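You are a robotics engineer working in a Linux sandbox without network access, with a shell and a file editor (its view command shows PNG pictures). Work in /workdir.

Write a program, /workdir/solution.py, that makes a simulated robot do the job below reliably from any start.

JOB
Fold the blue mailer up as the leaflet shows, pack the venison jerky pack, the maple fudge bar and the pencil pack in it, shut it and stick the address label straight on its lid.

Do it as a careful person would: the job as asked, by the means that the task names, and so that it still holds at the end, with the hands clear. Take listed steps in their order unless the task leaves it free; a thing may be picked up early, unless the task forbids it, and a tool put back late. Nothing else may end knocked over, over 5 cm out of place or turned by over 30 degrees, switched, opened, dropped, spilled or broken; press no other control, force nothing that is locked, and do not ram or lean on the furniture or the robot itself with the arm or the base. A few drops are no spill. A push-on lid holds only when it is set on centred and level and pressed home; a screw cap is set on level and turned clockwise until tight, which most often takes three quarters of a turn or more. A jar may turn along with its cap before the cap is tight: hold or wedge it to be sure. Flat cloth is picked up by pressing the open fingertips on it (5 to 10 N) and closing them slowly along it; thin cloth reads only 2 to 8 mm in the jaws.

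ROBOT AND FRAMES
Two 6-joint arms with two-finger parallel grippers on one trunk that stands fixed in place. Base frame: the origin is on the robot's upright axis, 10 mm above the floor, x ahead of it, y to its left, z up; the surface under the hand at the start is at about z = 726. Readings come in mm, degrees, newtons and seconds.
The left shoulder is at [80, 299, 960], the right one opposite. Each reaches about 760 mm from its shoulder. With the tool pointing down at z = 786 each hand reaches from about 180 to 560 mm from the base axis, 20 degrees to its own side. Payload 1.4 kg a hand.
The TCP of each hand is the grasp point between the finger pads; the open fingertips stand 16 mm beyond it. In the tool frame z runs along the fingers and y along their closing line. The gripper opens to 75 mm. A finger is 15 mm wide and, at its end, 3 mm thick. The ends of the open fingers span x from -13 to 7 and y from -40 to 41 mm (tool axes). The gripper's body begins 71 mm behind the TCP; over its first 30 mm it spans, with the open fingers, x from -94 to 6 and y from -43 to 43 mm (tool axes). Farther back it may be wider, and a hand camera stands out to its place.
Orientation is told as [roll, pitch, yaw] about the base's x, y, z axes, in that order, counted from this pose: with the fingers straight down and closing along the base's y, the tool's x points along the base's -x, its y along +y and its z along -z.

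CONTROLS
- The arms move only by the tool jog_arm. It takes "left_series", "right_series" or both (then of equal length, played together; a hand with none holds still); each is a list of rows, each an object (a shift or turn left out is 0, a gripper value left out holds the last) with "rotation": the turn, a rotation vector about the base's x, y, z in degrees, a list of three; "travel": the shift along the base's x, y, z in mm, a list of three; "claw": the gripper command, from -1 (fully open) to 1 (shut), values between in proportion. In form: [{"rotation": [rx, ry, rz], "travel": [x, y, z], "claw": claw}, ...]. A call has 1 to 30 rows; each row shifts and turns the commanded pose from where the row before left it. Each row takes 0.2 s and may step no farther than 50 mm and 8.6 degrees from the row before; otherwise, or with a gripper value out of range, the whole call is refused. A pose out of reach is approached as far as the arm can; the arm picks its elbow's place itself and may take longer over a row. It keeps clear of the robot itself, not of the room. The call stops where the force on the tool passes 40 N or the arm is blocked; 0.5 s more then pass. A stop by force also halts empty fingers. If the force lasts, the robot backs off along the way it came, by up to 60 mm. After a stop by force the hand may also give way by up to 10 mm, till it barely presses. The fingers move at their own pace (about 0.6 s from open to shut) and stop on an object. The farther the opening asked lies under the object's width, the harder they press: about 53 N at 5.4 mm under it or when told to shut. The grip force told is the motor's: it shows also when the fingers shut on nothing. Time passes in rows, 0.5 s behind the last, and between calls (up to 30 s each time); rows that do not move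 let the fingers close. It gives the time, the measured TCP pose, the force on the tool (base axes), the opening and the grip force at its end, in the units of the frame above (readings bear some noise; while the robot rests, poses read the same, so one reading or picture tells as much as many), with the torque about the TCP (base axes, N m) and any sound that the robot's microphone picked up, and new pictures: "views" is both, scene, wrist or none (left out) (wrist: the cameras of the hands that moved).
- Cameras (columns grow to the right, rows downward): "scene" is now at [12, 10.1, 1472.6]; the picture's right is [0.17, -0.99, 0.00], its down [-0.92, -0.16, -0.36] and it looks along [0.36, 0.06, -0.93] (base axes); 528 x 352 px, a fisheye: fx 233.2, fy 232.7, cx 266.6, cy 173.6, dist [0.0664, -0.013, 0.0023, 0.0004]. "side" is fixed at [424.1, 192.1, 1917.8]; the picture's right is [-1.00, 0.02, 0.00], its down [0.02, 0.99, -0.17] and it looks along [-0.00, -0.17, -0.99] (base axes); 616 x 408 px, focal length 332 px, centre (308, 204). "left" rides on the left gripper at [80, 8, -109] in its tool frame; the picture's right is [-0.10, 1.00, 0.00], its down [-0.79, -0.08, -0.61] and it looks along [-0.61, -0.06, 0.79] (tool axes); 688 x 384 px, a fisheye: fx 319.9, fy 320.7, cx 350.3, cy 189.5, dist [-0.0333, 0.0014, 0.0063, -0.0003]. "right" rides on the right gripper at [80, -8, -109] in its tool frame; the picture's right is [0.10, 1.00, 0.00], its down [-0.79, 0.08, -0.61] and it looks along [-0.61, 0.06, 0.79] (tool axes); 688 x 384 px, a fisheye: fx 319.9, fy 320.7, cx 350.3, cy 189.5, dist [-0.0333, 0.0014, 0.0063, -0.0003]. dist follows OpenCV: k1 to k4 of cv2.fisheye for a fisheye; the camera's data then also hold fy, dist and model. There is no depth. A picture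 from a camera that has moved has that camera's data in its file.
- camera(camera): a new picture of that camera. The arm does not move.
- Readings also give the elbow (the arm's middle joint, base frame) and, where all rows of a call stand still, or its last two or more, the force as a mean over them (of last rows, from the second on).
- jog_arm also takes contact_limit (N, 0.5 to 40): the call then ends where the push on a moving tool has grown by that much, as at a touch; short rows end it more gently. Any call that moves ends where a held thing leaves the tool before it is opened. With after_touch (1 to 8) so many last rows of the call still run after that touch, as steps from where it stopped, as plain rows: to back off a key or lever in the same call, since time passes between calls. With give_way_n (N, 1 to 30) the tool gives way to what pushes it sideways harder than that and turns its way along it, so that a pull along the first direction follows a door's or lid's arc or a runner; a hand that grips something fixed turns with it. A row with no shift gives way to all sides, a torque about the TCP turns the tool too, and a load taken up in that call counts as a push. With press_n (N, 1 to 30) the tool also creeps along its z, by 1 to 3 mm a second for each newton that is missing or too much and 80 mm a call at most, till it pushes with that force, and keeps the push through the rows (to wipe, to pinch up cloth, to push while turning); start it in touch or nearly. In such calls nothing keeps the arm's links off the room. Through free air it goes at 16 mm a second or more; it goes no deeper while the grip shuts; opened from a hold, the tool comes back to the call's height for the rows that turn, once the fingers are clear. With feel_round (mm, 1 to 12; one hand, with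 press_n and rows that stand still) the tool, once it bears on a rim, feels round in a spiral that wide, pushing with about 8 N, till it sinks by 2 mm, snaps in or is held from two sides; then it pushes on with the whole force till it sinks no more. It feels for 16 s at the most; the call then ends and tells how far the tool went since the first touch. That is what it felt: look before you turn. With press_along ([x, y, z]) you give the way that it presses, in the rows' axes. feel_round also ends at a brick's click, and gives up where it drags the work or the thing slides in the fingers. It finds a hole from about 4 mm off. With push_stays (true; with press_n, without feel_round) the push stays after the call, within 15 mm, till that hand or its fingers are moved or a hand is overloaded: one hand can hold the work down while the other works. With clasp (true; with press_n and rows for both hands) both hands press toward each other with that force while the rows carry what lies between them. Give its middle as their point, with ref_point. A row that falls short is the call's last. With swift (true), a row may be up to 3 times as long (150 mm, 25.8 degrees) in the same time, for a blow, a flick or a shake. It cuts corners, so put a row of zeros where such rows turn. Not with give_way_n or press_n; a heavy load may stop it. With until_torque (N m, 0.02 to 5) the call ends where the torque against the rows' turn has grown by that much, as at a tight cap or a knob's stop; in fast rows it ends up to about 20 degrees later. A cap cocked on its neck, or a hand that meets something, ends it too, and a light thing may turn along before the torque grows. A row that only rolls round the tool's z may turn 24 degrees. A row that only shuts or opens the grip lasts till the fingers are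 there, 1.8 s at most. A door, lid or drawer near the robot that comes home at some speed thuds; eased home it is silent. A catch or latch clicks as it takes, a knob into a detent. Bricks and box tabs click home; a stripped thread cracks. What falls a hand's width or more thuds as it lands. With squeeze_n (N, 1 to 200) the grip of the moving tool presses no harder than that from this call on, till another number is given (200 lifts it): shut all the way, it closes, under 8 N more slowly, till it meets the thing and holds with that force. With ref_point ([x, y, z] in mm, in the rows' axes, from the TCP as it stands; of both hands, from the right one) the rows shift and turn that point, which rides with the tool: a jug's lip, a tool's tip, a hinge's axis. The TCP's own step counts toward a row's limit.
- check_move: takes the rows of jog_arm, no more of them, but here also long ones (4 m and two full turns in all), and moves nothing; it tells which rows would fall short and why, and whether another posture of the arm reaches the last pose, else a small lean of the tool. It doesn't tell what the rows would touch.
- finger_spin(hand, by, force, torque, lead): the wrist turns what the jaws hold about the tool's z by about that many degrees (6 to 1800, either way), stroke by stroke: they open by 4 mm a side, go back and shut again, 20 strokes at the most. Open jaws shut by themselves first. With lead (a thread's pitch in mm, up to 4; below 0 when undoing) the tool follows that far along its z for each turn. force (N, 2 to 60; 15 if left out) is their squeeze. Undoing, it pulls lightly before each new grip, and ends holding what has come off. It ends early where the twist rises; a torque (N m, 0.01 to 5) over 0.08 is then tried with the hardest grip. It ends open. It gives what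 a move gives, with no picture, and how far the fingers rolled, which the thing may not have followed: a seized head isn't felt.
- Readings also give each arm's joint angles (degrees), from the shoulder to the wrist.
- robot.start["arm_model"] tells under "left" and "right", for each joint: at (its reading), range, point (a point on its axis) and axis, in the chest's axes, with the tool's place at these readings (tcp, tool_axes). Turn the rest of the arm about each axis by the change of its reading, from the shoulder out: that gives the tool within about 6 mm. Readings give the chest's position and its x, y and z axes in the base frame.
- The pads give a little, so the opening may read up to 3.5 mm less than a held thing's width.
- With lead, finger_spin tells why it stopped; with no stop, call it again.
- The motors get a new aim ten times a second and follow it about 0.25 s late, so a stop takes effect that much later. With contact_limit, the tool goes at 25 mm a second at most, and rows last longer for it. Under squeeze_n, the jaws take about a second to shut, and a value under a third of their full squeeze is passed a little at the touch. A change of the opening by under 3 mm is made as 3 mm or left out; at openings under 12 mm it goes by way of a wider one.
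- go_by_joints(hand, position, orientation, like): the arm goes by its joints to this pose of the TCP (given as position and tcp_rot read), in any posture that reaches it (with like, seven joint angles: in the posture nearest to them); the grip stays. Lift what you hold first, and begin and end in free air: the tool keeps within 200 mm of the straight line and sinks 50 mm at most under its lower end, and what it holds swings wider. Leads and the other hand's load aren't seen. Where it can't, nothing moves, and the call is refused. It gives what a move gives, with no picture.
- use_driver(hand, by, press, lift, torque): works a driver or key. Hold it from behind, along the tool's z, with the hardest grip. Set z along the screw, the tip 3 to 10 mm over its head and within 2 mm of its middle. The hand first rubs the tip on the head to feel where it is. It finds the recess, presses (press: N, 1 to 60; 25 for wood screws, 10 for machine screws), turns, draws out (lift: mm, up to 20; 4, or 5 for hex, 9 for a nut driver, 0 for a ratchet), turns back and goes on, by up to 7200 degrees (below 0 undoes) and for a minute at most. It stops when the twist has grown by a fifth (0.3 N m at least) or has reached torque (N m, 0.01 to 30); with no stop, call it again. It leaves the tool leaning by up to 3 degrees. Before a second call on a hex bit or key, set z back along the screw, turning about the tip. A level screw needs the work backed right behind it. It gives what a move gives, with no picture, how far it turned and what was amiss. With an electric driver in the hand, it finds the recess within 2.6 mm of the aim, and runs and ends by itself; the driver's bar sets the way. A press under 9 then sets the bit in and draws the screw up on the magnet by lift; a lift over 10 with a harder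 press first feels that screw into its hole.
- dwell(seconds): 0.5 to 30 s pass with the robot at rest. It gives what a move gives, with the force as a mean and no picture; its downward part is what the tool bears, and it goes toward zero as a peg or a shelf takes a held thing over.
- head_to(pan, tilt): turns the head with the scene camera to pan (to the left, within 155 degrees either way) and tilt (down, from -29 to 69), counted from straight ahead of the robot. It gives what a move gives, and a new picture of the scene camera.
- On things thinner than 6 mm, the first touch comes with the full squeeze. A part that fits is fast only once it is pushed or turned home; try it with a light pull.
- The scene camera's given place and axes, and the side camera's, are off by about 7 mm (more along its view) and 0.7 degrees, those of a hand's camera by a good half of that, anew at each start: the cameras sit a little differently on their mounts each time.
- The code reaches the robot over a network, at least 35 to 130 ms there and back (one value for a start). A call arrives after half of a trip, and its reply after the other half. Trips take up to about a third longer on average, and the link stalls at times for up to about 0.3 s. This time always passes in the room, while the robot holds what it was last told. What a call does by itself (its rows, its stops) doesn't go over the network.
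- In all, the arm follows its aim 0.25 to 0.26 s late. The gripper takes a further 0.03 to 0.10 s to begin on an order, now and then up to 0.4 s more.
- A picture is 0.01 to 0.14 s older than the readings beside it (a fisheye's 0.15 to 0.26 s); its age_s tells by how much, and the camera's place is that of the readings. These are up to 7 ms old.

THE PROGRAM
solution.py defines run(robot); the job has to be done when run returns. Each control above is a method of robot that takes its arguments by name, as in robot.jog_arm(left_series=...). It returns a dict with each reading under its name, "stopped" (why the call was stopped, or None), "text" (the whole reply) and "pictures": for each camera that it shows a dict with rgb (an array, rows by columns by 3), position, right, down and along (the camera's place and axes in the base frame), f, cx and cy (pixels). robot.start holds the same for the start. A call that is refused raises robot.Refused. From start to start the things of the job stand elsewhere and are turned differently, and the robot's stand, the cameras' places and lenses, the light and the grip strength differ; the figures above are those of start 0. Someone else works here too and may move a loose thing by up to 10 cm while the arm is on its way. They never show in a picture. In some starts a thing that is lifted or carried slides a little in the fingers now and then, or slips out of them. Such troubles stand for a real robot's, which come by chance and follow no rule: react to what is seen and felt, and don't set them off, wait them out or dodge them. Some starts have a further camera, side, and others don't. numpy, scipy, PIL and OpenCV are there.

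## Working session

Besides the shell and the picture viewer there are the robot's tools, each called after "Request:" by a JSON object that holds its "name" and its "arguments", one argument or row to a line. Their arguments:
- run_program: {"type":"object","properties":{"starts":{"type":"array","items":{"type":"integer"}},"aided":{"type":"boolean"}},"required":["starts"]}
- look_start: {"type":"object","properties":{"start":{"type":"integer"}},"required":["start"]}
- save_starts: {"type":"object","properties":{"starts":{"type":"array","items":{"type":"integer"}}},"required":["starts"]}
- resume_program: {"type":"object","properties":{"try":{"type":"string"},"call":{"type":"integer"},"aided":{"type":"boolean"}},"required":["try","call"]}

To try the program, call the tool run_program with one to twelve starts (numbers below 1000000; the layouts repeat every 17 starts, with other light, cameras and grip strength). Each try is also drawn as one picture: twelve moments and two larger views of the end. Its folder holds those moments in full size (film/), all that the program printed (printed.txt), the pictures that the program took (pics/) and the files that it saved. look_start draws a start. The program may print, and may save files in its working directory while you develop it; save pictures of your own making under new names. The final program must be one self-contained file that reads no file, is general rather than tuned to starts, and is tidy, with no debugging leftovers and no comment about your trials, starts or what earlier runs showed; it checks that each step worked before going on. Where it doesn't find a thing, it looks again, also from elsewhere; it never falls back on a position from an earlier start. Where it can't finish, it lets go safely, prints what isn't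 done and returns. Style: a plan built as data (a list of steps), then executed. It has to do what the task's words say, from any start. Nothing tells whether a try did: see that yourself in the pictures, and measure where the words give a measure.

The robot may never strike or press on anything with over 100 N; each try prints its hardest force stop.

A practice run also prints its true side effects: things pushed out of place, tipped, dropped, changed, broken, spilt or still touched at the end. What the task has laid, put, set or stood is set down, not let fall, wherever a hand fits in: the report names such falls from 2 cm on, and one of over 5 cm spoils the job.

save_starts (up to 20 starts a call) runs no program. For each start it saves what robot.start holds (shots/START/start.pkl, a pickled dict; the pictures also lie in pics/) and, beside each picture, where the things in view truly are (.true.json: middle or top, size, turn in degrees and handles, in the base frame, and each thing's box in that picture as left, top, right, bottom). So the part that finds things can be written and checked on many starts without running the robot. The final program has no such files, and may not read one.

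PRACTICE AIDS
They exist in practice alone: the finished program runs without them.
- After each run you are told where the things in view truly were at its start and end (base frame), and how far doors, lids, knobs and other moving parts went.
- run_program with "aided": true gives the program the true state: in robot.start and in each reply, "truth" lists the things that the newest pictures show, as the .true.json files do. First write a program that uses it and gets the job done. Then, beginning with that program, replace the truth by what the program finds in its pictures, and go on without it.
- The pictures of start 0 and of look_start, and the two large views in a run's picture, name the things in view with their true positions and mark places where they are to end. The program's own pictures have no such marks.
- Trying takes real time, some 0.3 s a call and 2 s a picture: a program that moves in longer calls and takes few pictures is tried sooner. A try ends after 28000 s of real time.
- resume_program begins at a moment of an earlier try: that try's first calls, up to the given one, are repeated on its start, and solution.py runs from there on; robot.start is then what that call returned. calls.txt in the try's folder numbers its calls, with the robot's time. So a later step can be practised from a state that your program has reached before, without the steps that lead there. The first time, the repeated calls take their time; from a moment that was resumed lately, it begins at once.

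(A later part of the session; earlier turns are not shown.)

```bash
cd /workdir; cat src/d_things.py src/e_job.py
```

```text
# ---------------------------------------------------------------- the other things

Pack = namedtuple("Pack", "name size hues saturation")
PACKS = [Pack("venison jerky pack", (118, 46, 16), (4, 29), 0.33),
         Pack("maple fudge bar", (100, 42, 16), (36, 66), 0.45),
         Pack("pencil pack", (95, 46, 16), (90, 170), 0.2)]
TRAY_FLOOR = 4
LABEL = np.array([62, 85])
FEEDER_TOP = 74


def hsv(rgb):
    return cv2.split(cv2.cvtColor(rgb / 255, cv2.COLOR_RGB2HSV))


def patches(mask):
    """The mask's connected parts, the largest first."""
    count, numbers = cv2.connectedComponents(np.uint8(mask))
    return sorted((numbers == number for number in range(1, count)), key=np.sum, reverse=True)


def filled(mask):
    return cv2.fillConvexPoly(np.uint8(mask), cv2.convexHull(cv2.findNonZero(np.uint8(mask))), 1) > 0


def table_layout(view, belief):
    """The outline of the table's top, and points that stand for all on it but the mailer."""
    rgb, shown = view.from_above(view.rgb, belief.table)
    card = grown(view.from_above(np.uint8(view.outline_mask(*belief.poses())), belief.table)[0], 3)
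    shown &= ~card
    hue, saturation, value = hsv(rgb)
    beside = grown(card, 10) & shown
    value, saturation = value / np.median(value[beside]), saturation / np.median(saturation[beside])
    wood = shown & (abs(hue - np.median(hue[beside])) < 20) & (abs(saturation - 1.1) < 0.55) & (value > 0.72)
    white = shown & (saturation < 1) & (value > 0.9)
    top = filled(patches(grown(grown(wood | white | card, -6), 6))[0] & ~card)
    things = grown(grown(shown & ~wood & top, -1), 1)
    grey = (value < 0.8) & (np.ptp(rgb, axis=-1) < 0.3 * rgb.max(-1) + 5)
    feeder = filled(patches(grown(grown(things & grey & (MAP[..., 0] < 650), -2), 2))[0])
    things &= ~grown(feeder, 4)
    printed = grown(things & (rgb.min(-1) < 0.8 * np.median(rgb.min(-1)[beside])) & grown(top, -5), -1)
    solids = [(feeder, 80)]
    for patch in patches(things & grown(printed, 24)):  # white that is far from any print is glare
        solids.append((patch, 260) if patch[-10:].any() else (patch & grown(printed, 12), 20))
    clutter = [MAP[::3, ::3][filled(patch)[::3, ::3]] + [0, 0, belief.table + z]
               for patch, height in solids if patch.sum() > 150 for z in range(0, height + 1, 20)]
    return cv2.convexHull(np.float32(MAP[top][:, :2])), np.vstack(clutter)


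def within(outline, point):
    """How far a point lies inside an outline."""
    return cv2.pointPolygonTest(outline, (float(point[0]), float(point[1])), True)


def find_pack(view, pack, foot, table):
    """The frame of a pack that lies flat on this level, or None."""
    hue, saturation, value = hsv(view.rgb)
    mask = (hue > pack.hues[0]) & (hue < pack.hues[1]) & (saturation > pack.saturation) & (value > 0.12)
    mask = grown(grown(grown(mask & view.clear, 2), -3), 1)
    length, width, height = pack.size
    corners = lattice([-length / 2, -width / 2, 0], [length / 2, width / 2, height], 25)
    ways = np.array([rot_z(angle)[:2, 0] for angle in range(0, 360, 10)]).T
    found = []
    for contour in cv2.findContours(np.uint8(mask), cv2.RETR_EXTERNAL, cv2.CHAIN_APPROX_SIMPLE)[0]:
        outline = np.float32(view.on_level(contour[:, 0], foot + height / 2)[:, :2])
        (x, y), (a, b), yaw = cv2.minAreaRect(outline)
        if not (0.7 < max(a, b) / length < 1.4 and 0.45 < cv2.contourArea(outline) / (length * width) < 2.2):
            continue
        scale = np.sqrt(cv2.contourArea(contour) / cv2.contourArea(outline))
        extents = (contour[:, 0] @ ways).max(0) + 0.5

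        def misses(pose):
            pixels = view.project(Frame([*pose[:2], foot], pose[2]).to_base(corners))
            return ((pixels @ ways).max(0) - extents) / scale

        fit = least_squares(misses, [x, y, yaw + 90 * (b > a)], loss="soft_l1", f_scale=2)
        if np.mean(abs(fit.fun)) < 3 + 1.5 / scale and within(table, fit.x) > 15:
            found.append((np.mean(abs(fit.fun)), *fit.x))
    if not found:
        return None
    _, x, y, yaw = min(found)
    return Frame([x, y, foot], yaw)


def find_label(view, level):
    """The frame of the label, whose far part lies on something dark at this level, or None."""
    light = view.rgb[..., 0] / np.percentile(view.rgb[..., 0][view.clear], 95)
    image, shown = view.from_above(np.float32(light), level)
    darkest, brightest = image * shown, np.maximum(image, np.float32(~shown))
    reach = 20
    around = MAP[:2 * reach + 1, :2 * reach + 1] - MAP[reach, reach]
    found = []
    for yaw in range(-170, -9, 8):
        u, v, _ = np.moveaxis(around @ rot_z(yaw), -1, 0)
        beyond = np.maximum(abs(u) - LABEL[0] / 2, abs(v) - LABEL[1] / 2)
        border = (beyond > 1) & (beyond < 16) & (v > -8)
        inside = cv2.filter2D(darkest, -1, (beyond < 0) / np.sum(beyond < 0))
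        outside = [cv2.filter2D(brightest, -1, border * part / np.sum(border * part)) for part in (u < -30, u > 30, v > 40)]
        _, best, _, (column, row) = cv2.minMaxLoc(inside - np.max(outside, axis=0), np.uint8(shown))
        found.append((best, *MAP[row, column, :2], yaw))
    rim = np.array([(s * LABEL[0] / 2, v, 0, s, 0, 0) for s in SIDES for v in np.arange(-6, 40, 3)]
                   + [(u, LABEL[1] / 2, 0, 0, 1, 0) for u in np.arange(-27, 28, 3)])

    def steps(pose, width):
        frame = Frame([*pose[:2], level], pose[2])
        offsets = np.linspace(-width, width, 8)
        pixels = view.project(frame.to_base(rim[:, None, :3] + offsets[:, None] * rim[:, None, 3:]))
        return view.sample(light, pixels) @ -np.sign(offsets) / 4

    pose = np.array(max(found)[1:])
    for width in (8, 3):
        pose = climb(lambda trial: steps(trial, width).mean(), pose, [3, 3, 4], 0.1)
    return Frame([*pose[:2], level], pose[2]) if np.percentile(steps(pose, 7), 25) > 0.2 else None


# ---------------------------------------------------------------- carrying out a plan

# A step makes its acts from what is known by then.  It is done when the creases named in
# `folds` are seen within their ranges and its `test`, if any, holds.
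Step = namedtuple("Step", "name acts folds test", defaults=({}, None))
Act = namedtuple("Act", "verb arguments options")
ATTEMPTS = 4
ROOM = Frame([0, 0, 0], -90)


def act(verb, *arguments, **options):
    return Act(verb, arguments, options)


def tool_poses(acts, frame=None, count=14):
    """Some of the poses (side, place, axes, opening) that the acts ask for in that frame."""
    last, poses = {}, []
    for verb, arguments, options in acts:
        if verb in ("move", "travel") and options.get("frame") is frame:
            for aim in itertools.chain(*[[step] if isinstance(step, Aim) else step for step in arguments]):
                before = last.get(aim.side, Aim(aim.side, jaws=0, point=TIP))
                now = last[aim.side] = Aim(*[old if new is None else new for old, new in zip(before, aim)])
                if now.at is not None and now.rot is not None and (aim.at is not None or aim.rot is not None):
                    poses.append((now.side, now.at - now.rot @ now.point, now.rot, now.jaws))
    if len(poses) <= count:
        return poses
    marks = np.array([[1000 * side, *(tcp + rot @ WRIST), *(tcp + 150 * rot[:, 0])] for side, tcp, rot, _ in poses])
    chosen = [0]
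    while len(chosen) < count:
        chosen.append(cdist(marks, marks[chosen]).min(1).argmax())
    return [poses[number] for number in chosen]


def between(start, end, share):
    return Frame(start.origin + share * (end.origin - start.origin), start.yaw + share * wrap(end.yaw - start.yaw))


def apart(a, b):
    """By about how many mm a thing of the mailer's size differs between two frames."""
    return norm(a.origin - b.origin) + 2 * abs(wrap(a.yaw - b.yaw))


class Job(Rig):
    def __init__(self, robot):
        super().__init__(robot)
        self.table = None
        self.places = {}
        self.facts = set()

    # ---- looking

    def overview(self):
        self.travel(*[Aim(side, [side * 530, 240, 940], hold_rot(-side * 50), 0, TIP) for side in SIDES], frame=ROOM)
        return self.picture(HEAD)

    def find_blank(self):
        for pan in (0, 25, -25):
            self.call("head_to", pan=pan, tilt=66)
            view = self.overview()
            self.casts[HEAD] *= view.colour_cast()
            if self.belief.search(view, np.arange(-180, 180, 12)) > 0.4 and self.belief.update([view], 24) > 0.6:
                self.table, self.clutter = table_layout(view, self.belief)
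                return
        raise Trouble("no flat blue mailer is to be seen")

    def viewpoints(self, side, frame, count=12):
        """Varied poses in which the hand's camera sees the blank, in an order that makes a short way."""
        clearance, (eye, axes) = self.clearance_test(side, 0), self.belief.mounts[side]
        found = []
        for u, v, z, turn, front, out in self.random.uniform([-40, -120, 75, -60, -20, -15],
                                                             [240, 130, 200, 100, 45, 40], (3000, 6)):
            aim = Aim(side, [side * u, v, z], hold_rot(side * turn, front, side * out), 0, TIP)
            rot = frame.axes @ aim.rot
            tcp = frame.to_base(aim.at) - rot @ TIP
            joints, margin = inverse(side, tcp, rot)
            facing = rot @ axes[:, 2] @ unit(self.belief.frame.to_base([0, 60, 0]) - tcp - rot @ eye)
            if len(found) < count and margin > 24 and facing > 0.85 and clearance(joints) > 45:
                found.append((aim, joints))
        tour = [found.pop(np.argmax([aim.at[2] for aim, _ in found]))]
        while found:
            tour.append(found.pop(np.argmin([abs(joints - tour[-1][1]).max() for _, joints in found])))
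        return [aim for aim, _ in tour]

    def calibrate(self):
        """Learn the errors of the arms from how their cameras see the flat blank."""
        belief = self.belief = Belief(self.belief.mounts)
        self.find_blank()
        for side in SIDES:
            frame, fits = self.stage(), []
            for aim in self.viewpoints(side, frame):
                self.travel(aim, frame=frame, room=35)
                view = self.picture(side)
                self.casts[side] *= view.colour_cast() ** (1 / (1 + len(fits)))
                fits.append(belief.try_update([view], 50 if sum(fits) < 3 else 20, 0.7))
            if np.mean(fits) < 0.7:
                raise Trouble("the pictures of the blank do not agree with each other")
            view = self.overview()
            if belief.agreement([view]) < 0.88:
                raise Trouble("the blank has been moved")
        belief.fix_errors()
        self.table, self.clutter = table_layout(view, belief)
        self.facts.add("calibrated")

    def stage(self):
        """A frame near the mailer round which both hands can move freely."""
        return Frame(np.clip(self.belief.frame.origin, [350, -100, 0], [430, 100, np.inf]), -90)

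    def peek(self, *sides):
        """Check and sharpen the mailer's place with the cameras of the hands that are about to touch it."""
        self.belief.loosen(4, 4)
        if not self.belief.try_update([self.picture(side) for side in sides], 20, 0.55):
            raise Trouble("the mailer is not where it was")

    def inspect(self, parts=(), earlier=None):
        """Look at the mailer with all three cameras.  The creases of `parts` may be anywhere."""
        self.travel(*[Aim(side, [side * 165, -30, 190], hold_rot(side * 75, 0, side * 20), 0, TIP) for side in SIDES],
                    frame=self.stage())
        belief, views = self.belief, [self.picture(side) for side in NAME]
        expected, tried = belief.mean.copy(), []
        for guess, widely in ((expected, False), (expected, True), (expected if earlier is None else earlier, True)):
            belief.mean = guess.copy()
            if widely:
                belief.search(views[1], np.arange(-60, 61, 10))
                belief.update(views, 30)
                for part in [*parts] * min(2, len(parts)):
                    belief.scan(views, part, np.arange(-48, 141, 4))
            belief.loosen(8, 8)
            fit = belief.update(views, 24)
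            tried.append((min(fit + 0.1, belief.agreement(views)), belief.mean, belief.cov))
            if tried[-1][0] > 0.92:
                break
        quality, belief.mean, belief.cov = max(tried, key=lambda entry: entry[0])
        self.views = views
        if quality < 0.7:
            raise Trouble("the mailer does not look as it should")

    # ---- keeping the mailer where the hands can work on it

    def slack(self, poses, frame, things):
        """How many mm the tightest of the poses has to spare, in reach and from the things."""
        spare = [np.inf]
        for side, tcp, rot, opening in poses:
            joints, margin = inverse(side, frame.to_base(tcp), frame.axes @ rot)
            spare += [margin, gap(arm_balls(forward(side, joints), opening), things)]
        return min(spare)

    def roomiest(self, choices, frame=None, enough=15):
        """The first list of acts that has enough to spare, or else the one with the most."""
        things = cKDTree(self.clutter)
        spare = [min(enough, self.slack(tool_poses(acts, frame), frame or self.belief.frame, things)) for acts in choices]
        return choices[np.argmax(spare)], max(spare)

    def make_room(self, coming):
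        """Drag the mailer if the first of the coming lists of acts does not fit where it lies."""
        things = cKDTree(self.clutter)
        poses = [tool_poses(acts, count=24 if acts is coming[0] else 8) for acts in coming]
        card = self.belief.frame.to_local(card_points(*self.belief.poses()))

        def lying(frame):
            beside = things.query(frame.to_base(card), distance_upper_bound=60)[0].min()
            return min(beside, within(self.table, frame.origin) - 75)

        def merit(pose):
            frame = Frame([*pose[:2], start.origin[2]], pose[2])
            spare = [lying(frame)] + [self.slack(some, frame, things) for some in poses]
            weights = np.r_[1, 1, np.full(len(poses) - 1, 0.15)]
            sweep = min(10, *[lying(between(start, frame, share)) for share in (0.3, 0.5, 0.7)])
            return weights @ (np.minimum(spare, 26) + np.minimum(spare, 12)) + sweep - 0.02 * apart(start, frame)

        for _ in range(5):
            start = self.belief.frame
            if min(self.slack(poses[0], start, things), lying(start)) > 7:
                return
            guesses = [*start.origin[:2], start.yaw], [*self.stage().origin[:2], -90]
            x, y, yaw = max((climb(merit, np.array(guess), [30, 30, 10], 2) for guess in guesses), key=merit)
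            goal = Frame([x, y, start.origin[2]], yaw)
            if apart(start, goal) < 8:
                return
            self.drag(goal)
            self.inspect()

    def drag(self, goal):
        """Slide the mailer with two fingertips pressed on it."""
        start = self.belief.frame
        if all(("latched", side) in self.facts for side in SIDES):
            spots = [(95, -5, 77)]
        else:
            spots = [(55, 0, 3)] if self.belief.angle("back") > 20 else [(70, 25, 3), (65, 95, 3), (70, 165, 3)]
        card = start.to_local(card_points(*self.belief.poses()))
        ends = [(frame, cKDTree(np.vstack([self.clutter, frame.to_base(card[card[:, 2] > spots[0][2] + 8])])))
                for frame in (start, goal)]

        def spare(aim):
            pose = aim.side, aim.at - aim.rot @ TIP, aim.rot, 0
            return min(14, *[self.slack([pose], frame, things) for frame, things in ends])

        pairs = [[max((Aim(side, np.multiply(spot, [side, 1, 1]), hold_rot(side * turn, front, side * out), 0, TIP)
                       for front in (15, 30, 0, -15) for turn in (0, 40, 80) for out in (15, 25)), key=spare)
                  for side in SIDES] for spot in spots]
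        pair = max(pairs, key=lambda aims: min(map(spare, aims)))

        def both(share, rise=0, **more):
            frame = between(start, goal, share)
            return [Aim(aim.side, start.to_local(frame.to_base(aim.at + [0, 0, rise])),
                        rot_z(frame.yaw - start.yaw) @ aim.rot, **more) for aim in pair]

        pulls = [unit(end.at - aim.at) * DRAG_PULL + down(DRAG_PRESS) for aim, end in zip(pair, both(1))]
        self.travel(*both(0, 90 if spots[0][2] < 10 else 40, jaws=0, point=TIP))
        self.peek(*SIDES)
        self.move(both(0, 7), both(0, pace=4), both(0, push=down(DRAG_PRESS)), frame=start)
        self.belief.expect_at(goal)
        self.move(*[[aim._replace(push=pull) for aim, pull in zip(both(share, pace=8), pulls)]
                    for share in np.linspace(0, 1, 5)], both(1, rows=2), frame=start)
        self.move(both(1, push=NO_PUSH), both(1, 90 if spots[0][2] < 10 else 40), frame=start)

    # ---- the other acts

    def expect(self, angles):
        for part, angle in angles.items():
            self.belief.expect(part, angle, 8)

    def holds(self, side, least, most, what):
        if not least <= self.arms[side].opening <= most:
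            raise Trouble(f"the {NAME[side]} hand does not hold {what}")

    def withdraw(self):
        """Let go, and draw hands that are close to something back along their fingers."""
        for side, arm in self.arms.items():
            posture = self.posture(side)
            if self.clearance_test(side, arm.opening)(inverse(side, *posture[:2])[0]) > 12:
                continue
            jaws = min(OPEN, arm.opening + 12) if arm.opening > 1 else 0
            self.move(Aim(side, push=NO_PUSH), Aim(side, jaws=jaws, rows=3), squeeze_n=200)
            here, back = self.place_of(side, ROOM), ROOM.axes.T @ -posture.rot[:, 2]
            for shift in (55 * back + [0, 0, 40], [0, 0, 80], [0, -30, 70], [0, 0, 30]):
                if self.rows_for([Aim(side, here + shift)], ROOM)[1] > 0:
                    self.move(Aim(side, here + shift, pace=15), frame=ROOM)
                    break

    # ---- steps

    def is_done(self, step):
        folded = all(low <= self.belief.angle(part) <= high for part, (low, high) in step.folds.items())
        return folded and (step.test is None or step.test(self))

    def attempt(self, step, later):
        earlier = self.belief.mean.copy()
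        try:
            if "calibrated" in self.facts:
                self.make_room([coming.acts(self) for coming in [step, *later]])
            for verb, arguments, options in step.acts(self):
                getattr(self, verb)(*arguments, **options)
        except Trouble as trouble:
            print(f"{step.name}: {trouble}")
            self.withdraw()
        if "calibrated" in self.facts:
            self.inspect(step.folds, earlier)

    def perform(self, plan):
        """Carry the steps out in their order; returns those that are not done."""
        for number, step in enumerate(plan):
            for _ in range(ATTEMPTS):
                try:
                    if self.is_done(step):
                        break
                    self.attempt(step, plan[number + 1:number + 9])
                except Trouble as trouble:
                    print(f"{step.name}: {trouble}")
            else:
                if not self.is_done(step):
                    return plan[number:]
        return []


DRAG_PRESS, DRAG_PULL = 12, 5
```

```bash
cd /workdir; cat src/f_plan.py src/z_dev.py mk.py
```

```text
# ---------------------------------------------------------------- the acts of each step

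go, fly, peek, expect, holds = (partial(act, verb) for verb in ("move", "travel", "peek", "expect", "holds"))
UP = np.array([0, 0, 1.0])


def pause(side, seconds):
    return Aim(side, rows=round(5 * seconds))


def swing(hinge, flat, up=UP):
    """Places on a flap that turns about its hinge from `flat` toward `up`, or `behind` it."""
    def place(angle, radius, behind=0.0):
        c, s = np.cos(angle * RAD), np.sin(angle * RAD)
        return hinge + np.multiply(flat, radius * c + behind * s) + np.multiply(up, radius * s - behind * c)

    return place


def sweep(start, end, pitch):
    return np.linspace(start, end, int(np.ceil(abs(end - start) / pitch)) + 1)


def press(side, place, force):
    return go(Aim(side, place + 7 * UP), Aim(side, place, pace=4), Aim(side, push=down(force)))


def over(side, place, rise=80):
    """A shut hand above the place where it is to hold the mailer down."""
    return Aim(side, place + rise * UP, hold_rot(0, 20, side * 14), 0, TIP)


def lift_off(side, place, rise=80):
    return go(Aim(side, push=NO_PUSH), Aim(side, place + rise * UP))


def pinch_up(side, part, place, outward, rot, finger):
    """Press one fingertip down by a crease, catch the flap's edge with the other, and rock it up."""
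    width = 2 * abs(finger[1])
    return [fly(Aim(side, place + 45 * UP, rot(2.8), width, finger)), peek(side),
            press(side, place, 22),
            go(Aim(side, place - 2 * np.array(outward), jaws=width - 18), pause(side, 0.8), squeeze_n=9),
            go(Aim(side, rot=rot(-35)), pause(side, 4)), expect({part: 20}),
            go(Aim(side, jaws=OPEN, rows=3), Aim(side, rot=rot(-10), push=NO_PUSH),
               Aim(side, place + 4 * np.array(outward) + 50 * UP), squeeze_n=200)]


def start_front(job):
    return pinch_up(RIGHT, "front", [55, -61, 2.5], [0, -1, 0], lambda lean: hold_rot(90, lean), [0, -37.5, 16])


def fold_front(job):
    """Push the wall far over, so that it springs back to upright."""
    wall, hold, now = swing([55, -59, 1.5], [0, -1, 0]), [-35, 25, 3], job.belief.angle("front")

    def pushing(angle):
        rot = rot_y(25) @ hold_rot(90, np.interp(angle, [20, 90], [8, 0]))
        return Aim(RIGHT, wall(angle, 65 + (angle - 20) / 14, 1) - 13 * UP, rot, OPEN, [0, 37.5, 16])

    first = np.clip(now - 15, 20, 80)
    entry = pushing(first).at + [0, -16, -4]
    return [fly(pushing(first)._replace(at=entry + 55 * UP), over(LEFT, hold)), peek(LEFT, RIGHT),
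            press(LEFT, hold, 30),
            go(Aim(RIGHT, entry, pace=12), Aim(RIGHT, entry + [0, 14, 0], pace=6), *map(pushing, sweep(first, 90, 10))),
            go(*[Aim(RIGHT, wall(a, 59, 1.5), push=wall(a, 0, -7) - wall(a, 0)) for a in sweep(100, 163, 10)],
               pause(RIGHT, 5)),
            expect({"front": 92, ("front ear", LEFT): -20, ("front ear", RIGHT): -20}),
            go(*[Aim(RIGHT, wall(a, 59, 1.5), push=NO_PUSH) for a in sweep(150, 85, 20)], Aim(RIGHT, [55, -75, 110])),
            lift_off(LEFT, hold)]


def fold_front_ear(side, job):
    part, hold = ("front ear", side), [-side * 60, 25, 3]
    tilt = rot_x(90 - job.belief.angle("front"))
    ear, now = swing([side * 95, -59, 1.5] + tilt @ (43.5 * UP), [side, 0, 0], [0, 1, 0]), job.belief.angle(part)

    def holding(angle, rise=0, **more):
        return Aim(side, ear(angle, 35) + rise * UP, hold_rot(side * (max(angle, 12) - 90)), **more)

    first = max(now, 12)
    return [fly(holding(now, 65, jaws=OPEN if now < 30 else 30, point=TIP), over(-side, hold)), peek(LEFT, RIGHT),
            press(-side, hold, 30), go(holding(now, pace=20)),
            go(holding(first, jaws=0, rows=5), pause(side, 0.8), squeeze_n=12), holds(side, 0.7, 9, "the ear"),
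            go(*map(holding, sweep(first, 144, 6)), pause(side, 5)), expect({part: 87}),
            go(*map(holding, sweep(138, 90, 6)), Aim(side, jaws=20, rows=2), holding(90, 65), squeeze_n=200),
            lift_off(-side, hold)]


def start_back_ear(side, job):
    return pinch_up(side, ("back ear", side), [side * 86, 85, 2.5], [side, 0, 0],
                    lambda lean: rot_y(side * lean) @ hold_rot(0, 24), [6, side * 35, 16])


def fold_back_ear(side, job):
    part, hold = ("back ear", side), [-side * 50, 80, 3]
    ear, first = swing([side * 95, 85, 1.5], [side, 0, 0]), np.clip(job.belief.angle(part) - 15, 20, 80)
    rot = rot_y(side * 10) @ hold_rot(0, 20)

    def pushing(angle):
        return Aim(side, ear(angle, 50 + (angle - 20) / 18, 1) - 11 * UP, rot, 60, [6, -side * 30, 16])

    entry = pushing(first).at + [side * 14, 0, -2.7]
    return [fly(pushing(first)._replace(at=entry + 45 * UP), over(-side, hold)), peek(LEFT, RIGHT),
            press(-side, hold, 20),
            go(Aim(side, entry, pace=12), Aim(side, entry - [side * 13, 0, 0], pace=6), *map(pushing, sweep(first, 90, 10))),
            go(*[Aim(side, ear(a, 43)) for a in sweep(100, 150, 10)], pause(side, 5)), expect({part: 88}),
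            go(*[Aim(side, ear(a, 43, 1.5)) for a in sweep(140, 80, 20)], Aim(side, [side * 110, 85, 100])),
            lift_off(-side, hold)]


def calibrate(job):
    return [act("calibrate")]


def known(fact):
    return lambda job: fact in job.facts


PLAN = [
    Step("find the blank and learn the arms' errors", calibrate, test=known("calibrated")),
    Step("lift the front wall's edge", start_front, {"front": (10, 120)}),
    Step("fold the front wall up", fold_front, {"front": (82, 105), **{("front ear", side): (-60, 120) for side in SIDES}}),
    *[Step(f"fold the {NAME[side]} front ear in", partial(fold_front_ear, side), {("front ear", side): (70, 110)})
      for side in (RIGHT, LEFT)],
    *[step for side in (RIGHT, LEFT) for step in (
        Step(f"lift the {NAME[side]} back ear's edge", partial(start_back_ear, side), {("back ear", side): (10, 120)}),
        Step(f"fold the {NAME[side]} back ear in", partial(fold_back_ear, side), {("back ear", side): (70, 110)}))],
]


def run(robot):
    job = Job(robot)
    undone = job.perform(PLAN)
    for step in undone:
        print("Not done:", step.name)


# ================================================================ development wrapper
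import pickle, base64, zlib, time, traceback
np.set_printoptions(precision=1, suppress=True, linewidth=220)
TN = {'front': 'front wall', 'back': 'back wall', 'lid': 'lid', 'tuck': 'tuck flap', 'front ear': 'front ear', 'back ear': 'back ear', 'wing': 'lid wing', 'outer': 'outer wall', 'ridge': 'wall top', 'inner': 'inner wall'}
def tname(p): return 'blue mailer ' + (TN[p] if isinstance(p, str) else NAME[p[1]] + ' ' + TN[p[0]])
def short(n): return ''.join(w[0] for w in n.split()[2:])
def log(*a):
    with open('log.txt', 'a') as f: _print(*a, file=f)
_print = print
def print(*a): log('!!', *a); _print(*a)
class Halt(BaseException): pass
_Job = Job
class Job(_Job):
    n = 0; t = 0; T = {}; cur = None
    def call(self, control, **k):
        r = super().call(control, **k); self.n += 1; self.t = r.get('t', self.t); out = []
        for t in r.get('truth') or []:
            old = self.T.get(t['name'], {})
            if 'now' in t:
                if abs(t['now'] - old.get('now', 0)) > 1.5: out.append('%s=%.0f' % (short(t['name']), t['now']))
            elif 'tilt' in t and old and any(t[k] != old[k] for k in ('centre', 'yaw', 'tilt')): out.insert(0, '%s%s y%.0f t%s' % (t['name'][:4], [int(x) for x in t['centre']], t['yaw'], t['tilt']))
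            self.T[t['name']] = t
        if r.get('stopped') or 'out of reach' in r['text']: out.append(str([l[:160] for l in r['text'].split('\n') if 'stopped' in l or 'reach' in l][:2]))
        if r.get('heard'): out.append('heard ' + str(r['heard']))
        if out: log('     ', self.n, ' '.join(out))
        return r
    def move(self, *steps, frame=None, **k):
        F = frame or self.belief.frame
        try: return super().move(*steps, frame=frame, **k)
        finally:
            for s in sorted({a.side for st in steps for a in ([st] if isinstance(st, Aim) else st)}):
                a = self.arms[s]; w = forward(s, self.belief.from_reading(s, a.wanted.reading, a.wanted.push)); p = self.place_of(s, F)
                log('  ', self.n, 't%.0f' % self.t, NAME[s][0], p, 'err', p - F.to_local(w.tcp + w.rot @ a.wanted.point), 'F', a.force @ F.axes, 'g', a.opening)
            if self.cur in DEV.get('film', ()):
                for s in DEV.get('cams', SIDES): self.picture(s)
    def picture(self, side):
        v = super().picture(side)
        if 'fake' not in self.robot.start:
            pickle.dump(dict(side=side, picture=v.picture, reading=v.reading, push=v.push, cast=self.casts[side], balls=np.vstack([self.balls(LEFT), self.balls(RIGHT)]), mean=self.belief.mean.copy(), mounts=self.belief.mounts, T=dict(self.T), step=self.cur), open('p%03d_%s.pkl' % (self.n, NAME[side][0]), 'wb'))
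        return v
    def report(self, tag):
        B = self.belief; t = self.T.get('blue mailer'); f = np.r_[B.frame.origin, B.frame.yaw]
        log('  ', self.n, tag, f, 'err', f - [*t['centre'], t['yaw']] + [0, 0, 1, 0] if t else '', ' '.join('%s %.0f/%.0f' % (short(tname(p)), B.angle(p), self.T.get(tname(p), {}).get('now', np.nan)) for p in PARTS[1:] if abs(B.angle(p) - self.T.get(tname(p), {}).get('now', 0)) > 3), 'fit %.2f' % FIT[0])
    def peek(self, *a):
        try: super().peek(*a)
        finally: self.report('peek')
    def inspect(self, *a):
        try: super().inspect(*a)
        finally: self.report('inspect %.2f' % self.belief.agreement(getattr(self, 'views', [])))
    def drag(self, goal):
        log('   drag to', goal.origin, round(goal.yaw)); super().drag(goal)
    def attempt(self, step, later):
        self.cur = PLAN.index(step)
        S = {k: v for k, v in vars(self).items() if k not in ('robot', 'views', 'arms', 'belief', 'places')}
        S['clutter'] = np.int16(self.clutter); S['T'] = dict(self.T)
        pickle.dump((S, vars(self.belief), {s: {**vars(a), 'wanted': tuple(a.wanted)} for s, a in self.arms.items()}, {k: (f.origin, f.yaw) for k, f in self.places.items()}), open('state_%02d_%03d.pkl' % (self.cur, self.n), 'wb'))
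        log('== %d %s  call %d t%.0f' % (self.cur, step.name, self.n, self.t))
        if self.cur >= DEV.get('stop', 99): raise Halt
        TRIES[self.cur] = TRIES.get(self.cur, 0) + 1
        if TRIES[self.cur] > DEV.get('tries', 9): raise Halt
        super().attempt(step, later)
FIT = [0]; TRIES = {}
_update = Belief.update
def _upd(self, *a):
    FIT[0] = _update(self, *a); return FIT[0]
Belief.update = _upd
def restore(job, state):
    S, B, A, P = state; vars(job).update(S); vars(job.belief).update(B); job.clutter = np.float64(job.clutter)
    for s in SIDES: vars(job.arms[s]).update(A[s]); job.arms[s].wanted = Row(*A[s]['wanted'])
    job.places = {k: Frame(*f) for k, f in P.items()}
_run = run
def run(robot):
    try:
        if 'state' not in DEV: return _run(robot)
        job = Job.__new__(Job); job.robot = robot; job.belief = Belief(None); job.arms = {s: Arm.__new__(Arm) for s in SIDES}; job.views = []
        restore(job, pickle.loads(zlib.decompress(base64.b64decode(DEV['state']))))
        if 'experiment' in globals(): return experiment(job)
        for step in job.perform(PLAN[DEV.get('at', job.cur):]): print('Not done:', step.name)
    except Halt: log('halt')
    except Exception: log(traceback.format_exc()); _print("CRASHED, see log.txt")
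"""mk.py [final] [from=RUN_startN:STEP] [stop=N] [tries=N] [film=3,4] [cams=-1,1]"""
import sys,glob,base64,zlib,py_compile
F=sorted(glob.glob('/workdir/src/[a-y]_*.py')); s=''.join(open(f).read() for f in F); D={}; X=''
for a in sys.argv[1:]:
    k,_,v=a.partition('=')
    if k=='from':
        r,st=v.split(':'); st,_,i=st.partition('.'); f=sorted(glob.glob(f'/workdir/runs/{r.replace("_","_start")}/state_{int(st):02d}_*.pkl'))[int(i or 0)]
        D['state']=base64.b64encode(zlib.compress(open(f,'rb').read())).decode(); print('resume',f.split('/')[-2],'call',int(f[:-4].split('_')[-1]))
    elif k=='exp': X=open(v).read()
    elif k!='final': D[k]=eval(v+',') if k in('film','cams') else eval(v)
if 'final' not in sys.argv: s+='\nDEV = %r\n'%D+open('/workdir/src/z_dev.py').read()+X
open('/workdir/solution.py','w').write(s); py_compile.compile('/workdir/solution.py',doraise=True)
```

```bash
cd /workdir; cat exp/x1.py; echo ------; cat exp/e5.py; echo -----; cat exp/e5_old.py
```

```text
def experiment(job):
    s=LEFT; job.call("dwell",seconds=.5)
    def where(): t=job.T['blue mailer']; return Frame([*t['centre'][:2],job.belief.table],t['yaw'])
    k=0
    for turn,front,out,jaws,N in ((0,0,0,0,3),(0,13,0,0,3),(0,13,0,60,3),(0,13,0,60,6),(0,30,0,0,3),(0,15,15,0,3)):
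        F0=where(); G=Frame(F0.to_base([0,50,0]),-90); log('CASE',turn,front,out,jaws,N)
        job.travel(Aim(s,[0,0,40],hold_rot(turn,front,s*out),jaws,TIP),frame=G)
        job.move(Aim(s,[0,0,7],pace=8),frame=G); o=dict(press_n=N,press_along=[0,0,-1])
        def jog(d,n):
            r=job.call('jog_arm',left_series=[{'travel':list(G.axes@np.array(d,float)/n)}]*n,**o); return r
        jog([0,0,0],6); log('   pressed',job.place_of(s,G),job.arms[s].force@G.axes)
        for d in ([0,-45,0],[-45,0,0],[0,45,0],[45,0,0]):
            r=jog(d,7); a=job.arms[s]
            log('   d',d,'tip',job.place_of(s,G),'on card',job.place_of(s,where())[:2],'F',a.force@G.axes)
        if k==0: log(r['text'][:600])
        k+=1
        job.call('jog_arm',left_series=[{'travel':[0,0,10]}]*4); log('   lifted',job.place_of(s,G)); job.arms[s].give_in()
------
def H(s,*a,**k): return R(*a,**k) if s>0 else L(*a,**k)
def hold(d,s,u=35,v=25,F=30):
    d.go(H(s,[s*u,v,120],O(0,s*10,0),0,TIP),H(s,[s*u,v,10]),H(s,[s*u,v,3],v=4),H(s,None,None,None,None,DN(F)),tag='hold')
def away(d,s,v=0):
    p=d.at(HS[s>0])
    d.go(H(s,None,None,None,None,Z0),H(s,[p[0],p[1],130]),H(s,[s*220,v,130],O(),None,TIP),tag='away',views='wrist')
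def front1(d):
    U=55
    d.go(M(R([U,-60,150],O(90,1.5,-90),75,[0,-37.5,16]),L([-85,45,80],O(0,25,180),0)),R([U,-61,10]),R([U,-61,3],v=4),R(None,None,None,None,DN(20)),R(),tag='down')
    d.go(R([U,-59,3],None,0,n=3),R(n=4),squeeze_n=10,tag='close',views='wrist')
    d.go(R(None,O(90,33,90)),R(n=20),tag='r33',views='wrist')
    d.go(R(None,None,75,n=3),R(None,O(90,10,90),None,None,Z0),R([U,-65,60]),tag='rel',views='wrist',squeeze_n=200)
    d.frame()
def front2(d):
    U=55; P=arc([U,-59,1.5],[0,-1,0])
    d.go(R([U,-137,60],RY(25)@O(90,8,-90),75,[0,37.5,16])); hold(d,-1)
    d.go(R([U,-137,40],RY(25)@O(90,8,-90),75,[0,37.5,16]),R([U,-137,5],v=12),R([U,-123,5],v=6),*[R(P(a,65+(a-20)/14,1)-[0,0,13],RY(25)@O(90,8-(a-20)*8/70,-90)) for a in range(20,91,10)],tag='a90',views='wrist')
    d.go(*[R(P(a,59,1.5)) for a in range(100,151,10)],R(n=24),tag='150',views='wrist')
    d.go(*[R(P(a,59,1.5)) for a in range(140,79,-20)],R([U,-75,110]),tag='rel',views='wrist')
    d.frame()
def fear(d,s):
    P=arc([s*95,-59,45],[s,0,0],[0,1,0])
    d.go(H(s,P(0,35)+[0,-16,65],O(-s*78),75,TIP),H(s,P(0,35)+[0,-16,0],v=20),tag='ear',views='wrist')
    d.go(H(s,P(12,35),None,0,n=5),H(s,n=4),squeeze_n=12,tag='grip')
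    d.go(*[H(s,P(a,35),O(s*(a-90))) for a in range(18,145,6)],tag='144',views='wrist')
    d.dwell(5)
    d.go(*[H(s,P(a,35),O(s*(a-90))) for a in range(138,85,-6)],H(s,None,None,20,n=2),H(s,P(90,35)+[0,0,65]),tag='rel',views='wrist')
    d.frame()

def pinch(d,s,u,V,W=75,A=35,tilt=0):
    h=HS[s>0]; lean=3.0; Q=lambda l:RY(s*l)@RX(tilt)@O()
    d.go(H(s,[s*u,V,120],Q(lean),W,[6*(tilt>0),s*W/2,16]),H(s,[s*u,V,10]),H(s,[s*u,V,2.5],v=4),H(s,None,None,None,None,DN(22)),H(s,n=2),tag='down',squeeze_n=200)
    for i in range(0 if d.until else 6):
        Rm=d.read(h)[1]; F=np.array(d.r[h+'_ft_force'])@Rm; T=np.array(d.r[h+'_ft_torque'])@Rm
        share=s*1000*T[0]/F[2]/(W/2); log('   lean %.1f share %.2f'%(lean,share))
        if 0.3<share<0.8: break
        lean+=np.clip(share-0.55,-1,1)*0.9
        d.go(H(s,None,Q(lean)),H(s,n=2),tag='lvl')
    d.go(H(s,[s*(u-2),V,2.5],None,W-18,n=1),H(s,n=3),squeeze_n=9,tag='close',views='wrist')
    d.go(H(s,None,Q(-A)),H(s,n=18),tag='pinch',views='wrist')
    d.go(H(s,None,None,75,n=3),H(s,None,Q(-10),None,None,Z0),H(s,[s*(u+4),V,40]),tag='rel',views='wrist',squeeze_n=200)
    d.frame()
def bear(d,s):
    V=85; P=arc([s*95,V,1.5],[s,0,0])
    pinch(d,s,86,V,70,tilt=8)
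    if not d.until and d.T['blue mailer %s back ear'%HS[s>0]]['now']<8 and 'dry' not in d.r: raise Stop
    d.go(H(s,[s*156,V,40],O(0,s*10,0),60,[0,-s*30,16])); hold(d,-s,50,80,20)
    d.go(H(s,[s*156,V,4],v=12),H(s,[s*143,V,4],v=6),*[H(s,P(a,50+(a-20)/18,1)-[0,0,11]) for a in range(20,91,10)],tag='a90',views='wrist')
    d.go(*[H(s,P(a,43,0)) for a in range(100,151,10)],H(s,n=24),tag='150',views='wrist')
    d.go(*[H(s,P(a,43,1.5)) for a in range(140,79,-20)],H(s,[s*110,V,110]),tag='rel',views='wrist')
    away(d,-s); d.frame()
def crank(d,s,a0,a1,l0,rel):
    P=arc([s*95,59,1.5],[0,1,0]); r=46; b=40
    d.go(H(s,P(a0+b,r)+[0,-10,55],O(0,l0,90),30,TIP),H(s,P(a0+b,r),v=15),H(s,None,None,0,n=3),tag='grip',views='wrist',squeeze_n=200)
    d.go(*[H(s,P(a+b,r),O(0,l0-(a-a0),90)) for a in np.linspace(a0,a1,14)[1:]],H(s,n=15),tag='crank',views='wrist')
    if rel:
        d.go(*[H(s,P(a+b,r),O(0,l0-(a-a0),90)) for a in np.linspace(a1,a1*.55,6)[1:]],H(s,None,None,30,n=2),H(s,P(a1*.55+b,r)+[0,-20,50]),tag='rel',views='wrist')
        d.frame()


def roll(d,s):
    V=-4; Q=lambda l:RY(s*l)@RX(30)@O()
    def X(u,z,*a,**k): return H(s,[s*u,V,z],*a,**k)
    C=arc([s*98,V,1.5],[s,0,0]); T=arc([s*98,V,74.5],[0,0,1],[-s,0,0])
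    def G(pi,po):
        pi=np.array(pi,float);po=np.array(po,float); e=po-pi; w=min(np.hypot(*e),75); e/=np.hypot(*e); m=pi+e*w/2
        return X(m[0],m[1],Q(np.degrees(np.arctan2(-e[1],e[0]))),w)
    def GT(a,r=52): p=T(a,r); p=np.array([s*p[0],p[2]]); return G(p,p+[65,-37.5])
    d.go(*[H(s,C(a,130)) for a in (10,20,30,40,50)[1+s:]],v=10,tag='a50',views='wrist')
    d.go(*[H(s,C(a,128),Q(30)) for a in (60,70,80,90,97)],v=15,tag='a90',views='wrist')
    d.go(H(s,T(30,52)),H(s,n=8),v=3,tag='t30',views='wrist')
    d.go(M(GT(30),n=4),H(s,n=2),GT(45),H(s,n=8),v=3,tag='t45',views='wrist')
    d.go(GT(60),GT(75),G((44,72),(104,42)),v=5,tag='t90',views='wrist')
    d.go(G((47,50),(99,34)),G((58,28),(99,24)),G((68,15),(100,15)),H(s,n=2),v=6,tag='e',views='wrist')
    d.go(X(90,16,Q(2),18),H(s),X(95,16,Q(4),0),H(s,n=4),v=10,tag='f',views='wrist')
    d.go(X(94,16,Q(0),14),H(s,n=2),X(94,10,v=3),H(s,None,None,None,None,DN(18)),H(s,n=8),tag='press',views='wrist')

def WG(s,a,l,w=48,h=66,dv=0,op=None,tilt=29):
    r=np.radians(a); p=np.array([s*(87+w*np.cos(r)),-w*np.sin(r),h])
    return H(s,RX(l)@p+[0,59+dv,74.5],RX(l)@RZ(s*(90-a))@RX(tilt)@O(),op,TIP)
def W2(*a,n=1,v=30,**k): return M(WG(1,*a,**k),WG(-1,*a,**k),n=n,v=v)
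def main(d):
    B=dict(fw=90,bw=90,lfe=90,rfe=90,lbe=90,rbe=90,low=90,row=90,lwt=90,rwt=90,liw=90,riw=90)
    d.frame(); d.ex('llw rlw',**B)
    d.go(M(R([190,30,170]),L([-190,30,170])),W2(0,0,75,115,op=30),W2(0,0,v=12),W2(0,0,op=0,n=4),tag='grip',views='both')
    d.go(*[W2(a,0) for a in range(4,93,4)],W2(92,0,n=5),tag='wings',views='both')
    for l0 in (0,15,30):
        d.ex('llw rlw',l=l0+2); d.c=d.c+d.M@[0,25,0]
        d.go(*[W2(92,l0+l,dv=(l-15)*25/15) for l in range(3,16,3)],tag='lid',views='both')
-----
def H(s,*a,**k): return R(*a,**k) if s>0 else L(*a,**k)
def hold(d,s,u=35,v=25,F=30):
    d.go(H(s,[s*u,v,120],O(0,s*10,0),0,TIP),H(s,[s*u,v,10]),H(s,[s*u,v,3],v=4),H(s,None,None,None,None,DN(F)),tag='hold')
def away(d,s,v=0):
    p=d.at(HS[s>0])
    d.go(H(s,None,None,None,None,Z0),H(s,[p[0],p[1],130]),H(s,[s*220,v,130],O(),None,TIP),tag='away',views='wrist')
def front1(d):
    U=55
    d.go(M(R([U,-60,150],O(90,1.5,-90),75,[0,-37.5,16]),L([-85,45,80],O(0,25,180),0)),R([U,-61,10]),R([U,-61,3],v=4),R(None,None,None,None,DN(20)),R(),tag='down')
    d.go(R([U,-59,3],None,0,n=3),R(n=4),squeeze_n=10,tag='close',views='wrist')
    d.go(R(None,O(90,33,90)),R(n=20),tag='r33',views='wrist')
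    d.go(R(None,None,75,n=3),R(None,O(90,10,90),None,None,Z0),R([U,-65,60]),tag='rel',views='wrist',squeeze_n=200)
    d.frame()
def front2(d):
    U=55; P=arc([U,-59,1.5],[0,-1,0])
    d.go(R([U,-137,60],RY(25)@O(90,8,-90),75,[0,37.5,16])); hold(d,-1)
    d.go(R([U,-137,40],RY(25)@O(90,8,-90),75,[0,37.5,16]),R([U,-137,5],v=12),R([U,-123,5],v=6),*[R(P(a,65+(a-20)/14,1)-[0,0,13],RY(25)@O(90,8-(a-20)*8/70,-90)) for a in range(20,91,10)],tag='a90',views='wrist')
    d.go(*[R(P(a,59,1.5)) for a in range(100,151,10)],R(n=24),tag='150',views='wrist')
    d.go(*[R(P(a,59,1.5)) for a in range(140,79,-20)],R([U,-75,110]),tag='rel',views='wrist')
    d.frame()
def fear(d,s):
    P=arc([s*95,-59,45],[s,0,0],[0,1,0])
    d.go(H(s,P(0,35)+[0,-16,65],O(-s*78),75,TIP),H(s,P(0,35)+[0,-16,0],v=20),tag='ear',views='wrist')
    d.go(H(s,P(12,35),None,0,n=5),H(s,n=4),squeeze_n=12,tag='grip')
    d.go(*[H(s,P(a,35),O(s*(a-90))) for a in range(18,145,6)],tag='144',views='wrist')
    d.dwell(5)
    d.go(*[H(s,P(a,35),O(s*(a-90))) for a in range(138,85,-6)],H(s,None,None,20,n=2),H(s,P(90,35)+[0,0,65]),tag='rel',views='wrist')
    d.frame()

def pinch(d,s,u,V,W=75,A=35,tilt=0):
    h=HS[s>0]; lean=3.0; Q=lambda l:RY(s*l)@RX(tilt)@O()
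    d.go(H(s,[s*u,V,120],Q(lean),W,[6*(tilt>0),s*W/2,16]),H(s,[s*u,V,10]),H(s,[s*u,V,2.5],v=4),H(s,None,None,None,None,DN(22)),H(s,n=2),tag='down',squeeze_n=200)
    for i in range(0 if d.until else 6):
        Rm=d.read(h)[1]; F=np.array(d.r[h+'_ft_force'])@Rm; T=np.array(d.r[h+'_ft_torque'])@Rm
        share=s*1000*T[0]/F[2]/(W/2); log('   lean %.1f share %.2f'%(lean,share))
        if 0.3<share<0.8: break
        lean+=np.clip(share-0.55,-1,1)*0.9
        d.go(H(s,None,Q(lean)),H(s,n=2),tag='lvl')
    d.go(H(s,[s*(u-2),V,2.5],None,W-18,n=1),H(s,n=3),squeeze_n=9,tag='close',views='wrist')
    d.go(H(s,None,Q(-A)),H(s,n=18),tag='pinch',views='wrist')
    d.go(H(s,None,None,75,n=3),H(s,None,Q(-10),None,None,Z0),H(s,[s*(u+4),V,40]),tag='rel',views='wrist',squeeze_n=200)
    d.frame()
def bear(d,s):
    V=85; P=arc([s*95,V,1.5],[s,0,0])
    pinch(d,s,86,V,70,tilt=8)
    if not d.until and d.T['blue mailer %s back ear'%HS[s>0]]['now']<8 and 'dry' not in d.r: raise Stop
    d.go(H(s,[s*156,V,40],O(0,s*10,0),60,[0,-s*30,16])); hold(d,-s,50,80,20)
    d.go(H(s,[s*156,V,4],v=12),H(s,[s*143,V,4],v=6),*[H(s,P(a,50+(a-20)/18,1)-[0,0,11]) for a in range(20,91,10)],tag='a90',views='wrist')
    d.go(*[H(s,P(a,43,0)) for a in range(100,151,10)],H(s,n=24),tag='150',views='wrist')
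    d.go(*[H(s,P(a,43,1.5)) for a in range(140,79,-20)],H(s,[s*110,V,110]),tag='rel',views='wrist')
    away(d,-s); d.frame()
def crank(d,s,a0,a1,l0,rel):
    P=arc([s*95,59,1.5],[0,1,0]); r=46; b=40
    d.go(H(s,P(a0+b,r)+[0,-10,55],O(0,l0,90),30,TIP),H(s,P(a0+b,r),v=15),H(s,None,None,0,n=3),tag='grip',views='wrist',squeeze_n=200)
    d.go(*[H(s,P(a+b,r),O(0,l0-(a-a0),90)) for a in np.linspace(a0,a1,14)[1:]],H(s,n=15),tag='crank',views='wrist')
    if rel:
        d.go(*[H(s,P(a+b,r),O(0,l0-(a-a0),90)) for a in np.linspace(a1,a1*.55,6)[1:]],H(s,None,None,30,n=2),H(s,P(a1*.55+b,r)+[0,-20,50]),tag='rel',views='wrist')
        d.frame()

def side1(d,s):
    pinch(d,s,178,-8,tilt=26)
    if not d.until and d.T['blue mailer %s inner wall'%HS[s>0]]['now']+d.T['blue mailer %s wall top'%HS[s>0]]['now']<8 and 'dry' not in d.r: raise Stop
def side2(d,s):
    V=-18
    def X(u,z,*a,**k): return H(s,[s*u,V,z],*a,**k)
    C=arc([s*98,V,1.5],[s,0,0])
    d.go(X(262,50,RY(s*25)@RX(30)@O(),0,TIP),X(262,6,v=12),X(243,6,v=6),X(225,20),H(s,C(20,112)),H(s,C(30,107)),v=15,tag='30',views='wrist')
    d.go(*[H(s,C(a,105)) for a in (40,50,60,70)],v=15,tag='60',views='wrist')
    d.go(*[H(s,C(a,105),RY(s*(110-a)*25/40)@RX(30)@O()) for a in (80,90,100,110)],H(s,n=10),v=15,tag='a90',views='wrist')
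    P=arc([s*93,V,73],[-s,0,0],[0,0,-1])
    def G(g):
        p=P(g,50,1.5); w=min(103-abs(p[0]),75) if g<90 else 8; return H(s,p+[s*w/2,0,0],None,w)
    d.go(H(s,P(-30,46,1.5)),H(s,P(-10,50,1.5)),tag='-10',views='wrist')
    d.go(G(0),G(10),H(s),G(20),G(30),tag='g30',views='wrist')
    d.go(G(40),G(50),G(60),tag='g60',views='wrist')
    d.go(G(70),G(80),G(90),H(s,n=3),tag='g90',views='wrist')
    d.go(H(s,None,None,30,n=2),X(95,120),tag='rel',views='wrist')
def side3(d,s,k=0):
    V=-18; Q=lambda l:RY(s*l)@RX(30)@O()
    def X(u,z,*a,**k): return H(s,[s*u,V,z],*a,**k)
    if not k: d.go(X(100,118),X(160,125),X(185,100,Q(30)),tag='back',views='wrist'); d.frame()
    def G(pi,po):
        pi=np.array(pi,float);po=np.array(po,float); e=po-pi; w=min(np.hypot(*e),75); e/=np.hypot(*e); m=pi+e*w/2
        return X(m[0],m[1],Q(np.degrees(np.arctan2(-e[1],e[0]))),w)
    if not k: d.go(G((175,88),(240,50)),G((150,88),(215,50)),G((120,100),(185,62)),G((90,104),(155,66)),G((65,98),(130,60)),G((50,86),(115,48)),v=15,tag='a',views='wrist')
    if not k: d.go(G((48,70),(100,42)),H(s,n=2),v=10,tag='b',views='wrist')
    if not k: d.go(G((54,52),(99,36)),H(s,n=2),v=10,tag='c',views='wrist')
    d.go(G((68,35),(99,30)),H(s,n=2),v=10,tag='d',views='wrist')
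    d.go(G((82,26),(99,26)),H(s,n=2),v=10,tag='e',views='wrist')
    d.go(G((92,22),(98,22)),H(s,n=4),v=10,tag='f',views='wrist')
    d.go(H(s,None,None,30,n=2),X(95,120),tag='rel',views='wrist')
def side4(d,s):
    V=-18; Q=lambda l:RY(s*l)@RX(30)@O()
    def X(u,z,*a,**k): return H(s,[s*u,V,z],*a,**k)
    C=arc([s*98,V,1.5],[s,0,0])
    def G(pi,po):
        pi=np.array(pi,float);po=np.array(po,float); e=po-pi; w=min(np.hypot(*e),75); e/=np.hypot(*e); m=pi+e*w/2
        return X(m[0],m[1],Q(np.degrees(np.arctan2(-e[1],e[0]))),w)
    P=arc([95,59,1.5],[0,1,0]); p=P(132,46)
    d.go(X(275,30,Q(40),0,TIP),R(None,None,None,None,Z0),R(p+[0,0,45],RY(4)@O(0,-44,90),v=12),tag='lift',views='wrist')
    d.go(X(265,12),X(228,11),X(229,18),R(P(126,46),O(0,-38,90),v=12),R(None,None,None,None,DN(8)),v=15,tag='under',views='wrist')
    d.frame()
    d.go(*[H(s,C(a,130)) for a in (10,20,30,40,50)],v=20,tag='a50',views='wrist')
    d.go(*[H(s,C(a,128),Q(30)) for a in (60,70,80,90,97)],v=20,tag='a90',views='wrist')
    T=arc([s*98,V,74.5],[0,0,1],[-s,0,0])
    d.go(H(s,T(30,52)),H(s,n=8),v=3,tag='t30',views='wrist')
    def GT(a,r=52): p=T(a,r); p=np.array([s*p[0],p[2]]); return G(p,p+[65,-37.5])
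    d.go(M(GT(30),n=4),H(s,n=2),tag='open')
    d.go(GT(45),H(s,n=8),v=3,tag='t45',views='wrist')
    d.go(GT(60),GT(75),H(s,n=8),v=5,tag='t75',views='wrist')
    d.go(R(P(131,46),O(0,-43,90),None,None,DN(12)))
    d.go(G((44,72),(104,42)),H(s,n=15),v=15,tag='a',views='wrist')
    d.go(G((43,68),(100,42)),H(s,n=2),v=10,tag='b',views='wrist')
    d.go(G((51,48),(99,34)),H(s,n=2),v=10,tag='c',views='wrist')
    d.go(G((67,32),(99,28)),H(s,n=2),v=10,tag='d',views='wrist')
    d.go(G((68,14),(100,14)),H(s,n=2),v=6,tag='e',views='wrist')
    d.go(X(90,15,Q(3),18),H(s),X(95,16,Q(6),0),H(s,n=6),v=10,tag='f',views='wrist')
    d.go(X(95,16,Q(0),0),H(s,n=6),v=10,tag='f2',views='wrist')
    d.go(H(s,None,None,30,n=2),X(95,120),tag='rel',views='wrist')
def front3(d):
    U=55; P=arc([U,-59,1.5],[0,-1,0]); F=lambda a,n:n*np.array([0,np.sin(np.radians(a)),np.cos(np.radians(a))])
    d.go(*[R(P(a,59,1.5),None,None,None,F(a,7)) for a in list(range(90,161,10))+[163]],R(n=24),tag='a150',views='wrist')
    d.go(*[R(P(a,59,1.5),None,None,None,Z0) for a in range(150,79,-20)],R([U,-75,110]),tag='rel',views='wrist')
    d.frame()
def main(d):
    d.frame()
    d.go(L(None,None,None,None,Z0),L([-35,25,30])); hold(d,-1,60); fear(d,1)
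    away(d,-1); hold(d,1,60,25); fear(d,-1)
    away(d,-1); away(d,1); bear(d,1); away(d,1); bear(d,-1)
    crank(d,-1,0,60,5,0); d.frame()
    P=arc([95,59,1.5],[0,1,0]); r=46; b=40
    d.go(R(P(100,r)+[0,-20,55],O(0,-12,90),30,TIP),R(P(100,r),v=15),R(None,None,0,n=3),tag='grip',views='wrist',squeeze_n=200)
    d.go(L(None,None,30,n=2),L([-95,20,100]),L([-200,0,120],O()),tag='leave')
    d.go(*[R(P(a+b,r),O(0,-12-(a-60),90)) for a in np.linspace(60,92,7)[1:]],R(None,None,None,None,DN(15)),tag='crank',views='wrist')
    d.frame(); side4(d,-1)
    d.frame(); Q=RX(30)@O()
    d.go(L([-93,-10,110],Q,0),L(n=3),L([-93,-10,78],v=8),L(None,None,None,None,DN(15)),L(n=8),tag='p15',views='wrist')
    d.go(L(None,None,None,None,DN(28)),L(n=18),tag='p28',views='wrist')
    d.go(L(None,None,None,None,Z0),L([-93,-10,120]),L([-200,-18,130]),R(None,None,None,None,Z0),R(None,None,14,n=3),R([95,25,100],O(0,-40,90)),R([220,10,120],O(0,-30,90)),tag='leave',views='both')
```

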